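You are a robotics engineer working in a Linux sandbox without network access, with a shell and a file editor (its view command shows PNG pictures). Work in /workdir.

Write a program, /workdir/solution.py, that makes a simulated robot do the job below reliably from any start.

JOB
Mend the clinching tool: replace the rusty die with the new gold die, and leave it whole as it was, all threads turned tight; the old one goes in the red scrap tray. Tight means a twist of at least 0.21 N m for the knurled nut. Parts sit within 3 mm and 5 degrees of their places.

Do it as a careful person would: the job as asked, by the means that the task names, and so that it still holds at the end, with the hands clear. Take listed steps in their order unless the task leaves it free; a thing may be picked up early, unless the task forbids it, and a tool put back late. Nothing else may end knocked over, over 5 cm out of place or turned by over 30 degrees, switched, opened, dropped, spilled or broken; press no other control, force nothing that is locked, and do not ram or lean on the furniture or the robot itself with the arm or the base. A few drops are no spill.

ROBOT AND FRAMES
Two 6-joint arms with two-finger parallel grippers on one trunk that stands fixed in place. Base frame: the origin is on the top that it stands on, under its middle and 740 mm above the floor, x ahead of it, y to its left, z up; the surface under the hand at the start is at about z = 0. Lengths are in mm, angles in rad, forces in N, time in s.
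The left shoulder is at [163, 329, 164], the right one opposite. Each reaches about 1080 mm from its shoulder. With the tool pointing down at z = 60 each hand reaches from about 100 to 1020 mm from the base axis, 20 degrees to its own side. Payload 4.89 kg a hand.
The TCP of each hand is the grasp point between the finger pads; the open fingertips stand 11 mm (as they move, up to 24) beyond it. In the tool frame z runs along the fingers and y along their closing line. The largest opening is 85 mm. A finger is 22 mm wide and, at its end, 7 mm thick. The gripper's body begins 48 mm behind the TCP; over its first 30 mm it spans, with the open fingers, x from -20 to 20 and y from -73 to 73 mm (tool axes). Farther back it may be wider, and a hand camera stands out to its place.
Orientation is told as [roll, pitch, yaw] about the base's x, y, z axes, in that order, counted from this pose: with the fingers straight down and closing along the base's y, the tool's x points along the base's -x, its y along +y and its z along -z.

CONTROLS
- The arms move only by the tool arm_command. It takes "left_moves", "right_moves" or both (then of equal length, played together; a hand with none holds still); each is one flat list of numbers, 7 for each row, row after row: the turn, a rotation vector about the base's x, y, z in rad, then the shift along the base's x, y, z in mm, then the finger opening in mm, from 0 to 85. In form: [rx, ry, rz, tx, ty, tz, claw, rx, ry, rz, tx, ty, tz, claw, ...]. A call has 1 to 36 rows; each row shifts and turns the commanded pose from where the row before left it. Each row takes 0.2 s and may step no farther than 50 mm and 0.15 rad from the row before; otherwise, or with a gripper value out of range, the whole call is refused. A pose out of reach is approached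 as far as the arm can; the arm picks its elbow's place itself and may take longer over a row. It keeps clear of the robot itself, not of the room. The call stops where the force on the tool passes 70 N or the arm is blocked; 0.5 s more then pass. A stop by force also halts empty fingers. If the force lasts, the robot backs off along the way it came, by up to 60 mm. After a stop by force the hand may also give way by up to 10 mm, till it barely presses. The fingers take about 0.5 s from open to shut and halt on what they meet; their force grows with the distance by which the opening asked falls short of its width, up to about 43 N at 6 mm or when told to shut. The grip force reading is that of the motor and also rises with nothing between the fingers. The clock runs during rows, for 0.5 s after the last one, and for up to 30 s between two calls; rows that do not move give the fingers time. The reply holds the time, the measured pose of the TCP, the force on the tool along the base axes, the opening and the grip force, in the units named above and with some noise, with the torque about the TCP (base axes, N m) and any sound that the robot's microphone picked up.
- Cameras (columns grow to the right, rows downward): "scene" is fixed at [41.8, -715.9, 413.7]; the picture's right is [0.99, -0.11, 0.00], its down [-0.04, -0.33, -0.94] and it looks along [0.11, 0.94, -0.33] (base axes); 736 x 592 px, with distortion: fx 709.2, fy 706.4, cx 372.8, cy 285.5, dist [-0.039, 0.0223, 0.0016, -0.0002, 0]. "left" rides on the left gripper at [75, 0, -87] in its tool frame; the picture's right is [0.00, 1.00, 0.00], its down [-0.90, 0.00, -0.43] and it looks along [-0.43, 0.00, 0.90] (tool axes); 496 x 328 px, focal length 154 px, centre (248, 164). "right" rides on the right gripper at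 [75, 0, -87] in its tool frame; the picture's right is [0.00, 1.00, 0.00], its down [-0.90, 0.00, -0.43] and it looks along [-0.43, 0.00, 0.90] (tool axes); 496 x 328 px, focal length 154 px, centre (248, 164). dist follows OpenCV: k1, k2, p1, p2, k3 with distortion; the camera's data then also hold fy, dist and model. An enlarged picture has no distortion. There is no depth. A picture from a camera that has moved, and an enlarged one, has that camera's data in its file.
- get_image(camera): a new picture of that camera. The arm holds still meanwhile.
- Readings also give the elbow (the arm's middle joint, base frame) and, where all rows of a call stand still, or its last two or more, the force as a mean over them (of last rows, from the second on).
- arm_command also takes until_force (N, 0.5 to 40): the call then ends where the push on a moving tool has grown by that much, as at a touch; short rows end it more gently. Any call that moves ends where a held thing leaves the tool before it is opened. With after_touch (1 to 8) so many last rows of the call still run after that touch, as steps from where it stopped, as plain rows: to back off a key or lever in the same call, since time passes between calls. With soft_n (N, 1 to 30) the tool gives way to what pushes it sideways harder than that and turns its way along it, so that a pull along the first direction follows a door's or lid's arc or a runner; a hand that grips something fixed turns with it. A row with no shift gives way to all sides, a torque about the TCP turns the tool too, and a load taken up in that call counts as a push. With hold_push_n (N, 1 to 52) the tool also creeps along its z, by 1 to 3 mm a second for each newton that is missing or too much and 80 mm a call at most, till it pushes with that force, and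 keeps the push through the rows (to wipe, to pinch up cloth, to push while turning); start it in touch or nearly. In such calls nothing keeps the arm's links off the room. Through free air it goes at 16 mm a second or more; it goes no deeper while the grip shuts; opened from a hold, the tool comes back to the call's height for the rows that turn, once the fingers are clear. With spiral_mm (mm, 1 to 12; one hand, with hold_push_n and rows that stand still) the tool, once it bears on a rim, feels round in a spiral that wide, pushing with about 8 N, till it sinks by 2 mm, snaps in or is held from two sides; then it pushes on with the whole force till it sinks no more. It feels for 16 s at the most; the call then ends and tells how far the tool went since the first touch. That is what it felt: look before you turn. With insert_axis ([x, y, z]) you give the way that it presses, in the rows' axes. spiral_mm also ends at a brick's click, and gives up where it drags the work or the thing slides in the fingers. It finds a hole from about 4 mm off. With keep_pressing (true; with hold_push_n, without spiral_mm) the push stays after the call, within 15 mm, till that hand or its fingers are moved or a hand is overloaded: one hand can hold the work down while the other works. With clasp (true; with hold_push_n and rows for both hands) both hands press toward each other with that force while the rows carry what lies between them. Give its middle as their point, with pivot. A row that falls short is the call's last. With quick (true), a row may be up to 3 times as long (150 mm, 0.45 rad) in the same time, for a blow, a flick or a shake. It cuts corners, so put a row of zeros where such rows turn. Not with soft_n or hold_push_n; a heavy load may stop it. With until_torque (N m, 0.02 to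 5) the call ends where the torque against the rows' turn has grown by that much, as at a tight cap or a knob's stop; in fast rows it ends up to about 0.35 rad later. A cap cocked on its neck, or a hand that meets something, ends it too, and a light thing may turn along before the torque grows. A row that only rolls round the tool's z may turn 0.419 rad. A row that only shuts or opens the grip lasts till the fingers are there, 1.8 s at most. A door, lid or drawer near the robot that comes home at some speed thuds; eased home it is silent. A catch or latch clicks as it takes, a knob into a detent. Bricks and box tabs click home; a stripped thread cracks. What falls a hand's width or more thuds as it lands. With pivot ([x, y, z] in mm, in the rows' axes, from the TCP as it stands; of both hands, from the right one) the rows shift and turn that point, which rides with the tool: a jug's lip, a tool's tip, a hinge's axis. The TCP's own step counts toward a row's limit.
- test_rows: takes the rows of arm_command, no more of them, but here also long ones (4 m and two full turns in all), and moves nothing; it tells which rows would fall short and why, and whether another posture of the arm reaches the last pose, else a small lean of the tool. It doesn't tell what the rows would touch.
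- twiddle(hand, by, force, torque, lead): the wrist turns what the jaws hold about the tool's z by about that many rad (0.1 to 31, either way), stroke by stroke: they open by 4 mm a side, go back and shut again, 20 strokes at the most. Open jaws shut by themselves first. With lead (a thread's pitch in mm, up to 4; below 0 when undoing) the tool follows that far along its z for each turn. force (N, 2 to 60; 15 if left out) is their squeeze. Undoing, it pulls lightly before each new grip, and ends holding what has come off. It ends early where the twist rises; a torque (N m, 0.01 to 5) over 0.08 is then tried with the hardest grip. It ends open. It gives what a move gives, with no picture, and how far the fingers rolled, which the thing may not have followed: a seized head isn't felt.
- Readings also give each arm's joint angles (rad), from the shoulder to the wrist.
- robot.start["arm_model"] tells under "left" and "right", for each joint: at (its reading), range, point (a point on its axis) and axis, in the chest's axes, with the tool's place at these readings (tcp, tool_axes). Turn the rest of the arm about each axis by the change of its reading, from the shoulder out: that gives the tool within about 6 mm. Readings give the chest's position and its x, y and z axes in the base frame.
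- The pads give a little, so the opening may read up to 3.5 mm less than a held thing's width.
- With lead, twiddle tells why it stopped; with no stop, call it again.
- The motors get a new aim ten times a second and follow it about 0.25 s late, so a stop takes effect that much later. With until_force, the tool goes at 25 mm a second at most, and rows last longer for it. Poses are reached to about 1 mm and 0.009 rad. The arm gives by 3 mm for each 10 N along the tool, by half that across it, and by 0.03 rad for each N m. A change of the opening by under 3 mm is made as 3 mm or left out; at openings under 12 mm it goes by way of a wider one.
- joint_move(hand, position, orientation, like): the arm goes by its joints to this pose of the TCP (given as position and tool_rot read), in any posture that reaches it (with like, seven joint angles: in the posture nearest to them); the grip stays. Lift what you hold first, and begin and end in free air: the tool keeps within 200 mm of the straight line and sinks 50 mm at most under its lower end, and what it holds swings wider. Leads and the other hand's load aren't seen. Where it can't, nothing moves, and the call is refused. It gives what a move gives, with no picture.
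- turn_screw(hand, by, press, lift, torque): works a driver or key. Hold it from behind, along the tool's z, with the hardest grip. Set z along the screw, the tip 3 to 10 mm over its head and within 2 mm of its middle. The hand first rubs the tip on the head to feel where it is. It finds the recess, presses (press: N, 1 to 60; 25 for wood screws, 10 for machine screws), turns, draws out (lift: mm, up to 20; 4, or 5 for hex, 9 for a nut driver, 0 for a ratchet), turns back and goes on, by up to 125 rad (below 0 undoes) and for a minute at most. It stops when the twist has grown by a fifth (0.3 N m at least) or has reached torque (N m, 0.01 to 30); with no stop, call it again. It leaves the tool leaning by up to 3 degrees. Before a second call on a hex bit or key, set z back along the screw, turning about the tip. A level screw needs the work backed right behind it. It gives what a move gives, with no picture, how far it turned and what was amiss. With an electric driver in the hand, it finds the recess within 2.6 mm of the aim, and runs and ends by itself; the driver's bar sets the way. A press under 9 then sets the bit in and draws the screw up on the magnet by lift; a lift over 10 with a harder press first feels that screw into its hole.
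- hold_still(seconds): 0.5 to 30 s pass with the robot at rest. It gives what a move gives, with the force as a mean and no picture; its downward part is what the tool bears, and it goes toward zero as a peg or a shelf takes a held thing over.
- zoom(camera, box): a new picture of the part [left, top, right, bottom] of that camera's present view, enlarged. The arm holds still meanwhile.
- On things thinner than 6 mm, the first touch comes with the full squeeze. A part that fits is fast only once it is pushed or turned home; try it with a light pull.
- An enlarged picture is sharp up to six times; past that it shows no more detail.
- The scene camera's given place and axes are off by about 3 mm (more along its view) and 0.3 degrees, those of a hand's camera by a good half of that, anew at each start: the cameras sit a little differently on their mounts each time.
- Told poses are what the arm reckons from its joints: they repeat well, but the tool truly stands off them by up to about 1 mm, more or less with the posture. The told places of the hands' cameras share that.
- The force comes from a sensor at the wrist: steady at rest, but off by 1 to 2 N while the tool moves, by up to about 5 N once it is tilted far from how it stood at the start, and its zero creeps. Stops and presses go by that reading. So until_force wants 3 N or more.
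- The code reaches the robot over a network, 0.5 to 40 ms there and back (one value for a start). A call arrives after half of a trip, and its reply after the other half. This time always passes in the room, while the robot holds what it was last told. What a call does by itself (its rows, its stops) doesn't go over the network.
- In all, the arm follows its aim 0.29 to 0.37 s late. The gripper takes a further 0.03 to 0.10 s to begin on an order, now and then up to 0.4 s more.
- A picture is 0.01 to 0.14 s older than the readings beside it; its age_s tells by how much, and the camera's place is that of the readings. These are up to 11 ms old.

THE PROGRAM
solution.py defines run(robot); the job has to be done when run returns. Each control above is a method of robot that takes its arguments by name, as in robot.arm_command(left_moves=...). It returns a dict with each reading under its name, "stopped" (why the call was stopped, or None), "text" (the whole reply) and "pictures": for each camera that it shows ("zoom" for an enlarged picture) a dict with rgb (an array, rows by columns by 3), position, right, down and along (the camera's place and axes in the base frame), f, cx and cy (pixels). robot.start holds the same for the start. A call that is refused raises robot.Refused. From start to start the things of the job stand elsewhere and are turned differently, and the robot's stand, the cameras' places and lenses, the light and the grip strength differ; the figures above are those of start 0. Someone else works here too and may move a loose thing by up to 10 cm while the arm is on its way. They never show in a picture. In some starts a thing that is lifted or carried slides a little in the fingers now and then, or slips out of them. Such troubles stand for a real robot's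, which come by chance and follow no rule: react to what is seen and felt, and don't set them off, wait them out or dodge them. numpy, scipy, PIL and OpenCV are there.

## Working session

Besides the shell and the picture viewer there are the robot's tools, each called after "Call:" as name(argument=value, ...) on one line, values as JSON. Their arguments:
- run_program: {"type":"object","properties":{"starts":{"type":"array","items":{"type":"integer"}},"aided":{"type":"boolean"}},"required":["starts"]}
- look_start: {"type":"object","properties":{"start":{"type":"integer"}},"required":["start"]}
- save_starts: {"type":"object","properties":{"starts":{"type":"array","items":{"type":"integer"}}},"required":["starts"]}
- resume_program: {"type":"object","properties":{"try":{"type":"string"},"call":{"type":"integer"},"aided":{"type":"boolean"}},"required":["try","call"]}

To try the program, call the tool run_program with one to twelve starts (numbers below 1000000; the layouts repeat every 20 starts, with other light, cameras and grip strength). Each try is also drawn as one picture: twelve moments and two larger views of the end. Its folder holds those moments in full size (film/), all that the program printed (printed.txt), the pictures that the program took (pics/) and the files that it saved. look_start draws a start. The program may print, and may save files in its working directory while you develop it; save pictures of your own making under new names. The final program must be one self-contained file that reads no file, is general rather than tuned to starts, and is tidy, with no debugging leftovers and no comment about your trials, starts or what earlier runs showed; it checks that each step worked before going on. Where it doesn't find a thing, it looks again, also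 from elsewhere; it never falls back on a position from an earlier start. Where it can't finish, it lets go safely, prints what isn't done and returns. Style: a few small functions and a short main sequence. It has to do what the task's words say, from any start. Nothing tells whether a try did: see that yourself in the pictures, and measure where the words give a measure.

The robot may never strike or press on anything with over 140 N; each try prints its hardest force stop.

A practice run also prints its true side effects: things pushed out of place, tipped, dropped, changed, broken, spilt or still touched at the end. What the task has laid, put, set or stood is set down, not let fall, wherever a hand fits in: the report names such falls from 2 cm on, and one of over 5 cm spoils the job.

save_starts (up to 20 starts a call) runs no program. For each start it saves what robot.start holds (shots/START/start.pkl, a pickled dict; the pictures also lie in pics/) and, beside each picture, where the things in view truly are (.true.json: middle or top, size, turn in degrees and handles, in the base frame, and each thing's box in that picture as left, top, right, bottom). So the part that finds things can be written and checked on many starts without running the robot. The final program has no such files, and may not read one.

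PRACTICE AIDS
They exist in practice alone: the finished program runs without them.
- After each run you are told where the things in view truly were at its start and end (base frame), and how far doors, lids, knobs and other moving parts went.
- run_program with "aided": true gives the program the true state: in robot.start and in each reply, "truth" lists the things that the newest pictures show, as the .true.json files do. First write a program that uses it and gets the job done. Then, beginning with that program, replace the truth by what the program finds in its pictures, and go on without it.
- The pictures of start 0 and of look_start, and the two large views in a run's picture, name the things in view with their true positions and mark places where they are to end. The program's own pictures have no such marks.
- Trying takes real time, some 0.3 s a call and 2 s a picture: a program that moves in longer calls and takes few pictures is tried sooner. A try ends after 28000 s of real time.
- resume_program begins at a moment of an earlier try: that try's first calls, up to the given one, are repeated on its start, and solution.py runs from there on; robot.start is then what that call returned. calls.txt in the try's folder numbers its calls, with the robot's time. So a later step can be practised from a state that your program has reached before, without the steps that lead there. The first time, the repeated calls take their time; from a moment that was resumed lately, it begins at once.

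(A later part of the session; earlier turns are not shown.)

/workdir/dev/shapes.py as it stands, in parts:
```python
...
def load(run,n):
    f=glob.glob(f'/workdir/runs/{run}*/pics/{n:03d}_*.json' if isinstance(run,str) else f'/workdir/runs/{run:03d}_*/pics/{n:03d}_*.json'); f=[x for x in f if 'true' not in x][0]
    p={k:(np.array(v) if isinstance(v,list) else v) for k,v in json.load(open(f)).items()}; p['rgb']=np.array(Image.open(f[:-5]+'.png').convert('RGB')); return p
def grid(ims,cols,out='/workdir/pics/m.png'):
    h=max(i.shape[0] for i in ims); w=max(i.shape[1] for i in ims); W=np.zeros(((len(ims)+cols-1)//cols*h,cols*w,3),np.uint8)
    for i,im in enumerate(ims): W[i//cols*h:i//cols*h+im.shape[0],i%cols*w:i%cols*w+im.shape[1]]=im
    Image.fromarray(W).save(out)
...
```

```bash
cd /workdir; ls; ls dev runs; cat dev/vis.py; cat dev/lib1.py; cat dev/shapes.py; cat dev/t3.py; cat dev/mont.py
```

```text
dev
pics
runs
shots
solution.py
start0
tab.py
dev:
cal.pkl
e1.py
e2.py
e3.py
e4.py
e5.py
e6.py
e7.py
e8.py
e9.py
lib0.py
lib1.py
mont.py
shapes.py
t1.py
t2.py
t3.py
vis.py

runs:
002_start1
003_start9
004_start1
005_start1
006_start1
007_start10
008_start3
009_start0
010_start0
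011_start0
012_start22
012_start26
012_start29
012_start30
012_start33
012_start34
import cv2
import numpy as np
from scipy.optimize import minimize
from scipy.spatial.transform import Rotation

X, Y, Z = np.eye(3)


def frame(at=(0, 0, 0), yaw=0.0, lean=0.0):
    """A pose as a 4 x 4 matrix: leaned about y, then turned about z."""
    pose = np.eye(4)
    pose[:3, :3] = Rotation.from_euler("yz", [lean, yaw]).as_matrix()
    pose[:3, 3] = at
    return pose


def apply(pose, points):
    return np.asarray(points) @ pose[:3, :3].T + pose[:3, 3]


def project(pic, points):
    """Pixel columns and rows of points of the base frame."""
    ray = np.asarray(points) - pic["position"]
    depth = np.maximum(ray @ pic["along"], 1e-3)
    return np.stack([pic["cx"] + pic["f"] * (ray @ pic["right"]) / depth,
                     pic["cy"] + pic["f"] * (ray @ pic["down"]) / depth], -1)


def sample(image, pixels):
    return cv2.remap(image, (pixels - 0.5).astype(np.float32), None, cv2.INTER_LINEAR)


class Tube:
    """An upright cylinder with a bore and a chamfered top."""

    def __init__(self, radius, foot, top, bore=0.0, chamfer=0.0, x=0.0, y=0.0):
        self.radius, self.foot, self.top, self.bore, self.chamfer = radius, foot, top, bore, chamfer
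        self.axis = np.array([x, y, 0.0])

    def contains(self, p):
        r = np.linalg.norm((p - self.axis)[..., :2], axis=-1)
        rim = np.minimum(self.radius, self.radius - self.chamfer + self.top - p[..., 2])
        return (r < rim - 0.1) & (r >= self.bore * 1.02) & (p[..., 2] > self.foot + 0.1) & (p[..., 2] < self.top - 0.1)

    def lines(self, eye):
        rings = {(self.radius, self.foot), (self.radius, self.top - self.chamfer), (self.radius - self.chamfer, self.top)}
        rings |= {(self.bore, self.foot), (self.bore, self.top)} if self.bore else set()
        for r, z in rings:
            a = np.linspace(0, 2 * np.pi, int(3 * r) + 9)
            yield self.axis + np.c_[r * np.cos(a), r * np.sin(a), np.full(len(a), z)]
        x, y, _ = eye - self.axis
        if np.hypot(x, y) > self.radius:
            for a in np.arctan2(y, x) + np.array([1, -1]) * np.arccos(self.radius / np.hypot(x, y)):
                side = self.axis + self.radius * np.array([np.cos(a), np.sin(a), 0])
                yield np.linspace(side + self.foot * Z, side + self.top * Z, int(self.top - self.foot) // 2 + 2)


class Box:
    def __init__(self, length, width, foot, top):
        self.half, self.middle = np.array([length, width, top - foot]) / 2, (top + foot) / 2 * Z

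    def contains(self, p):
        return (np.abs(p - self.middle) < self.half - 0.1).all(-1)

    def lines(self, eye):
        for k in range(3):
            for signs in ([1, 1, 1], [1, 1, -1], [1, -1, 1], [1, -1, -1]):
                end = self.half * np.roll(signs, k)
                yield self.middle + np.linspace(end, end - 2 * end[k] * np.eye(3)[k], int(self.half[k] / 2) + 2)


def outline(shape, eye):
    """Points on the edges of a shape that show from the eye, and the edges' directions."""
    lines = [line for solid in shape for line in solid.lines(eye)]
    points = np.vstack([(line[1:] + line[:-1]) / 2 for line in lines])
    ways = np.vstack([np.diff(line, axis=0) for line in lines])
    rays = (eye - points) / np.linalg.norm(eye - points, axis=1, keepdims=True)
    path = points + np.geomspace(0.4, 120, 24)[:, None, None] * rays
    shown = ~np.any([solid.contains(path).any(0) for solid in shape], 0)
    return points[shown], ways[shown]


def edge_match(pic, shape, pose, blur):
    """A function that rates poses near the given one by how well the outline lies on the picture's edges."""
    points, ways = outline(shape, apply(np.linalg.inv(pose), pic["position"]))
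    along = project(pic, apply(pose, points + 0.1 * ways)) - project(pic, apply(pose, points))
    along = (along / np.linalg.norm(along, axis=1, keepdims=True)).astype(np.float32)
    sigma = max(1.0, blur * pic["f"] / np.linalg.norm(pose[:3, 3] - pic["position"]))
    image = cv2.GaussianBlur(np.log(pic["rgb"].astype(np.float32) + 20), (0, 0), sigma)
    du, dv = (cv2.Sobel(image, -1, *order, scale=sigma / 8) for order in ((1, 0), (0, 1)))

    def rate(poses):
        pixels = project(pic, points @ poses[:, :3, :3].transpose(0, 2, 1) + poses[:, None, :3, 3])
        u, v = sample(du, pixels), sample(dv, pixels)
        across = np.linalg.norm(u * along[:, 1:] - v * along[:, :1], axis=-1)
        lengthwise = np.linalg.norm(u * along[:, :1] + v * along[:, 1:], axis=-1)
        return (np.maximum(across - lengthwise, 0) / (across + 0.06)).mean(1)
    return rate


def fit(pic, shape, pose, shifts, turns=(), pivot=None):
    """The best pose within plus or minus each of the shifts and turns, and its rating from 0 to 1."""
    pivot = pose[:3, 3] if pivot is None else pivot
    size = np.linalg.norm(apply(pose, outline(shape, 1e3 * Z)[0]) - pivot, axis=1).mean()
    spans = np.array([np.linalg.norm(s) for s in shifts] + [np.linalg.norm(t) * size for t in turns])

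    def poses(steps):
        share = np.clip(steps / spans, -1, 1)
        spin = Rotation.from_rotvec(share[:, len(shifts):] @ np.reshape(turns, (-1, 3))).as_matrix()
        out = np.tile(pose, (len(steps), 1, 1))
        out[:, :3, :3] = spin @ pose[:3, :3]
        out[:, :3, 3] = spin @ (pose[:3, 3] - pivot) + pivot + share[:, :len(shifts)] @ np.array(shifts)
        return out

    random = np.random.default_rng(0)
    steps = random.uniform(-1, 1, (2500, len(spans))) * spans
    best = np.zeros((1, len(spans)))
    for blur, spread in ((1.0, 1.2), (0.6, 0.7), (0.35, 0.4), (0.2, 0.2), (0.15, 0)):
        rate = edge_match(pic, shape, poses(best[:1])[0], blur)
        steps = np.vstack([best, steps])
        best = steps[np.argsort(-rate(poses(steps)))[:25]]
        steps = np.repeat(best, 30, 0) + random.normal(0, spread, (750, len(spans)))
    found = minimize(lambda s: -rate(poses(s[None]))[0], best[0], method="Nelder-Mead", options=dict(
        xatol=0.01, initial_simplex=best[0] + 0.3 * np.eye(len(spans) + 1, len(spans))))
    return poses(found.x[None])[0], -found.fun
import numpy as np, pickle, cv2, time
from scipy.spatial.transform import Rotation as Rot
np.set_printoptions(precision=3,suppress=True,linewidth=200)
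R0=np.diag([-1.,1.,-1.])
def rot(yaw,lean): return Rot.from_euler('xyz',[0,lean,yaw])
class Arm:
    def __init__(s,robot,side):
        s.robot=robot; s.side=side; s.take(robot.start); s.claw=0. if s.grip>10 else min(85.,s.width); s.sync()
    def sync(s):
        s.cp=s.p.copy(); s.cR=s.R; q=s.r[s.side+'_joint angles']; y=q[0]-q[6] if s.side=='right' else q[6]-q[0]
        s.yaw=s.rpy[2]+2*np.pi*np.round((y-s.rpy[2])/(2*np.pi)); s.lean=s.rpy[1]
    def take(s,r):
        s.r=r; k=s.side
        s.p=np.array(r[k+'_position'],float); s.rpy=np.array(r[k+'_tool_rot'],float)
        s.R=Rot.from_euler('xyz',s.rpy); s.width=r[k+'_width']; s.F=np.array(r[k+'_wrist_force']); s.T=np.array(r[k+'_torque']); s.grip=r[k+'_gripper_force']
        return r
    def rows(s,p=None,yaw=None,lean=None,claw=None,n=1,rs=0.14):
        p=s.cp if p is None else np.array(p,float); yaw=s.yaw if yaw is None else yaw; lean=s.lean if lean is None else lean
        if claw is not None: s.claw=claw
        n=max(n,int(np.ceil(np.linalg.norm(p-s.cp)/45)),int(np.ceil(np.hypot(yaw-s.yaw,lean-s.lean)/rs)))
        out=[]; d=(p-s.cp)/n
        for i in range(1,n+1):
            Q=rot(s.yaw+(yaw-s.yaw)*i/n,s.lean+(lean-s.lean)*i/n)
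            out.append(list((Q*s.cR.inv()).as_rotvec())+list(d)+[s.claw]); s.cR=Q
        s.cp=p.copy(); s.yaw=yaw; s.lean=lean
        return out
    def cmd(s,rows,**kw):
        for i in range(0,len(rows),36):
            r=s.take(s.robot.arm_command(**{s.side+'_moves':[float(x) for row in rows[i:i+36] for x in row]},**kw))
            if r['stopped']: s.sync(); break
        return r
    def go(s,p=None,yaw=None,lean=None,claw=None,n=1,rs=0.14,**kw):
        return s.cmd(s.rows(p,yaw,lean,claw,n,rs),**kw)
    def by(s,d,claw=None,n=1,**kw):
        return s.go(s.cp+d,claw=claw,n=n,**kw)
    def err(s): return s.cp-s.p,(s.cR*s.R.inv()).as_rotvec()
    def trim(s):
        d,w=s.err(); return s.cmd([list(w)+list(d)+[s.claw],[0]*6+[s.claw]])
    def st(s,tag=''):
        d,w=s.err()
        print(tag,'t',s.r['t'],'p',s.p,'e',d.round(1),w,'w',s.width,'g',s.grip,'F',s.F,'T',s.T,(s.r['stopped'] or '')[:90],*extra(s.r))
    def pic(s):
        return s.robot.get_image(camera=s.side)['pictures'][s.side]
    def zoom(s,box):
        return s.robot.zoom(camera=s.side,box=[float(b) for b in box])['pictures']['zoom']
    def cam(s):
        M=s.R.as_matrix()@R0
        return dict(position=s.p+M@[75,0,-87],right=M@[0,1,0],down=M@[-.902,0,-.432],along=M@[-.432,0,.902],f=153.5,cx=248,cy=164)
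    def zoom_at(s,P,rad):
        c=s.cam(); d=np.array(P,float)-c['position']; z=d@c['along']
        u=c['cx']+c['f']*(d@c['right'])/z; v=c['cy']+c['f']*(d@c['down'])/z; h=max(27.5,c['f']*rad/z); w=h*1.5
        u=np.clip(u,w,496-w); v=np.clip(v,h,328-h)
        return s.zoom([u-w,v-h,u+w,v+h])
    def tr(s,name):
        print(name,[(t['centre'],t['yaw'],t['tilt'],t['foot_top_z']) for t in things(s.robot.get_image(camera=s.side),name)])
def things(r,name):
    return [t for t in r['truth'] if t['name']==name and 'centre' in t]
def extra(r):
    return [l for l in r['text'].split('\n') if not l.startswith(('left_','right_','chest','t:','left joints','right joints','stopped in'))]
def park_left(robot):
    L=Arm(robot,'left')
    rows=L.rows(L.p*[1,1,0]+[0,0,400])
    d=L.p[:2]-[60,420]; a0=np.arctan2(d[1],d[0])
    for a in np.linspace(a0,np.radians(150),7)[1:]:
        rows+=L.rows([60+560*np.cos(a),420+560*np.sin(a),400],a-a0)
    L.cmd(rows)
from vis import *
DIE=[Tube(10,0,8),Tube(14,8,26,chamfer=1),Tube(4.5,24,26)]
DIE=[Tube(10,0,8),Tube(14,8,26,4.5,1),Tube(4.6,8,24)]
NUT=[Tube(8,0,5,4.6),Tube(14,5,17,4.6,1)]
SLEEVE=[Tube(15,0,30,9.5)]
PUNCH=[Tube(3,0,6),Tube(6,6,43.5),Tube(14,43.5,55.5,chamfer=1)]
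BRIDGE=[Box(150,36,0,12),Tube(8.5,12,17,6.5)]
def draw(pic,shape,pose,im=None,k=2):
    if im is None: im=cv2.resize(pic['rgb'],None,fx=k,fy=k,interpolation=cv2.INTER_CUBIC)
    pts,_=outline(shape,apply(np.linalg.inv(pose),pic['position']))
    for u,v in project(pic,apply(pose,pts)): cv2.circle(im,(int(round((u*k-.5)*16)),int(round((v*k-.5)*16))),20,(0,255,0),-1,cv2.LINE_AA,4)
    return im
import json,glob,pickle
from PIL import Image
def load(run,n):
    f=glob.glob(f'/workdir/runs/{run}*/pics/{n:03d}_*.json' if isinstance(run,str) else f'/workdir/runs/{run:03d}_*/pics/{n:03d}_*.json'); f=[x for x in f if 'true' not in x][0]
    p={k:(np.array(v) if isinstance(v,list) else v) for k,v in json.load(open(f)).items()}; p['rgb']=np.array(Image.open(f[:-5]+'.png').convert('RGB')); return p
def grid(ims,cols,out='/workdir/pics/m.png'):
    h=max(i.shape[0] for i in ims); w=max(i.shape[1] for i in ims); W=np.zeros(((len(ims)+cols-1)//cols*h,cols*w,3),np.uint8)
    for i,im in enumerate(ims): W[i//cols*h:i//cols*h+im.shape[0],i%cols*w:i%cols*w+im.shape[1]]=im
    Image.fromarray(W).save(out)
np.set_printoptions(precision=2,suppress=True,linewidth=200)
from shapes import *
def tones(rgb,ref=None):
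    l=np.log(cv2.GaussianBlur(rgb,(0,0),0.7).astype(np.float32)+4)
    t=np.dstack([l[...,0]-l[...,1],l[...,2]-l[...,1],l[...,1]])
    if ref is None:
        top=t[:180].reshape(-1,3); ref=np.median(top[top[:,:2].max(1)<-0.02],0)
    return t-ref,ref
acc={}
for d in sorted(glob.glob('/workdir/runs/012_*')):
    T=json.load(open(d+'/T.json')); c=lambda n: np.array(T[n]['centre'])*[1,1,0]; C=c('guide bridge')
    for n in ('sA','sB'):
        p=pickle.load(open(f'{d}/{n}.pkl','rb')); t,ref=tones(p['rgb'])
        if n=='sA': print(d[-2:],ref,end='; ')
        pts={'table':[C+[-80,-100,0],C+[0,-135,0],C+[0,230,0],[450,450,0],[450,-450,0],[200,-450,0]],'blue':[C+[0,30,56],C+[0,-30,56]],'plate':[C+[-42,0,12],C+[0,100,12],C+[0,-100,12]],'nut':[C+[0,69,73],C+[0,-69,73]],'gold':[c('gold die')+[0,0,26]],'wood':[c('parts block')+[k,20,26] for k in (-25,0,25)],'tray':[c('red scrap tray')+[k,0,4] for k in (-20,0,20)],'paper':[c('leaflet')+[-75,k,35] for k in (-100,0,100)],'head':[C+[0,0,98]]}
        for k,v in pts.items():
            for u,w in project(p,np.array(v,float)).astype(int):
                if 0<=u<496 and 0<=w<186: acc.setdefault(k,[]).append(t[w,u])
        acc.setdefault('finger',[]).extend([t[200,180],t[200,315],t[260,150],t[300,250]])
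print()
for k,v in acc.items(): print(k,len(v),*np.percentile(v,[0,10,50,90,100],axis=0).T)
p=load(10,165); t,ref=tones(p['rgb'],tones(load(10,124)['rgb'])[1]); print('rust',t[180,255],'nut',t[268,50],'blue',t[120,200])
import sys,glob
from PIL import Image, ImageDraw
def mont(fs,out,cols=3,w=620):
    ims=[Image.open(f).convert('RGB') for f in fs]
    ims=[im.resize((w,int(im.height*w/im.width))) for im in ims]
    h=max(i.height for i in ims); rows=(len(ims)+cols-1)//cols
    W=Image.new('RGB',(cols*w,rows*h))
    for i,(im,f) in enumerate(zip(ims,fs)):
        ImageDraw.Draw(im).text((3,3),f.split('/')[-1],fill=(255,255,0)); W.paste(im,((i%cols)*w,(i//cols)*h))
    W.save(out)
if __name__=='__main__':
    run=sys.argv[1]; cols=int(sys.argv[2]); w=int(sys.argv[3])
    d=sorted(glob.glob(f'/workdir/runs/{int(run):03d}_*'))[0]
    fs=[]
    for a in sys.argv[4:]: fs+=sorted(glob.glob(f'{d}/pics/{a}*.png'))
    mont(fs,'/workdir/pics/m.png',cols,w)
```

View /workdir/start0/pics/000_scene.png

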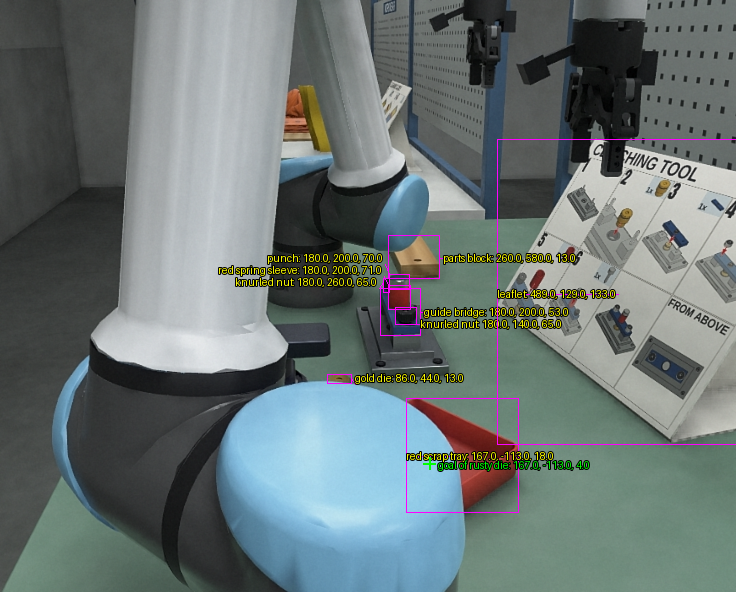

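```bash
cd /workdir/dev; cat e9.py; python3 - <<'E'
import json,glob
for d in sorted(glob.glob('/workdir/runs/012_*')):
    T=json.load(open(d+'/T.json')); print(d[-2:],{k:(v.get('centre'),v.get('yaw')) for k,v in T.items() if k in('guide bridge','gold die','red scrap tray','leaflet','parts block')})
E
python3 - <<'E'
import sys; sys.path.insert(0,'/workdir/dev')
from shapes import *
ims=[]
for d in sorted(glob.glob('/workdir/runs/012_*')):
    for n in ('sA','sB'): ims.append(pickle.load(open(f'{d}/{n}.pkl','rb'))['rgb'])
grid(ims,4)
E
```

```text
import json
def run(robot):
    park_left(robot)
    A=Arm(robot,'right'); T={}
    def note(r):
        for t in r['truth']:
            if 'centre' in t and t['name']!='knurled nut': T[t['name']]=t
        return r
    def shot(name,p): pickle.dump(p,open(name+'.pkl','wb'))
    note(robot.start)
    A.go(A.p*[1,1,0]+[0,0,350]); A.go([380,100,350],0,0); shot('sB',note(robot.get_image(camera='right'))['pictures']['right'])
    A.go([200,100,350]); shot('sA',note(robot.get_image(camera='right'))['pictures']['right'])
    C=np.array(T['guide bridge']['centre'])*[1,1,0]
    A.go(C+[0,0,300]); A.go(C+[0,0,145]); shot('c0',A.zoom_at(C+[0,0,60],62))
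    A.go(yaw=np.pi,rs=.41); shot('c1',A.zoom_at(C+[0,0,60],62))
    A.go(C+[0,0,135],1.35,-0.3); shot('punch',A.zoom_at(C+[0,0,92],25))
    H=np.array(T['parts block']['centre'])*[1,1,0]+[0,-75,26]
    A.go(C+[0,0,170]); A.go(H+[0,-20,130]); A.go(H+[0,-10,70]); shot('hole',A.zoom_at(H,25)); A.go(H+[0,-20,150])
    G=np.array(T['gold die']['centre'])*[1,1,0]
    A.go(C+[0,0,200],1.35,0); A.go(G+[0,0,200]); shot('gfar',A.zoom_at(G+[0,0,13],60))
    if G[0]<340 and G[0]>100: A.go(G+[0,0,75]); shot('gold',A.zoom_at(G+[0,0,20],25))
    json.dump(T,open('T.json','w'))
22 {'guide bridge': ([280.0, 50.0, 53.0], -90.0), 'leaflet': ([483.0, 50.0, 133.0], -87.0), 'red scrap tray': ([418.0, -339.0, 18.0], -53.0), 'parts block': ([360.0, 430.0, 13.0], -90.0), 'gold die': ([176.0, 104.0, 13.0], -127.0)}
26 {'gold die': ([421.0, 174.0, 13.0], -71.0), 'guide bridge': ([280.0, 150.0, 53.0], -90.0), 'leaflet': ([570.0, 28.0, 133.0], -87.0), 'parts block': ([360.0, 530.0, 13.0], -90.0), 'red scrap tray': ([297.0, -169.0, 18.0], -103.0)}
29 {'gold die': ([193.0, 352.0, 13.0], -122.0), 'guide bridge': ([230.0, 100.0, 53.0], -90.0), 'leaflet': ([454.0, 65.0, 133.0], -85.0), 'parts block': ([310.0, 480.0, 13.0], -90.0)}
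30 {'gold die': ([15.0, 276.0, 13.0], -108.0), 'guide bridge': ([180.0, 100.0, 53.0], -90.0), 'red scrap tray': ([218.0, -243.0, 18.0], -80.0), 'parts block': ([260.0, 480.0, 13.0], -90.0), 'leaflet': ([375.0, 109.0, 133.0], -88.0)}
33 {'gold die': ([201.0, 142.0, 13.0], 90.0), 'guide bridge': ([180.0, 0.0, 53.0], -90.0), 'leaflet': ([457.0, 64.0, 133.0], -77.0), 'red scrap tray': ([283.0, -321.0, 18.0], -64.0), 'parts block': ([260.0, 380.0, 13.0], -90.0)}
34 {'gold die': ([289.0, 242.0, 13.0], -129.0), 'guide bridge': ([280.0, 0.0, 53.0], -90.0), 'leaflet': ([538.0, -137.0, 133.0], -91.0), 'parts block': ([360.0, 380.0, 13.0], -90.0)}
```

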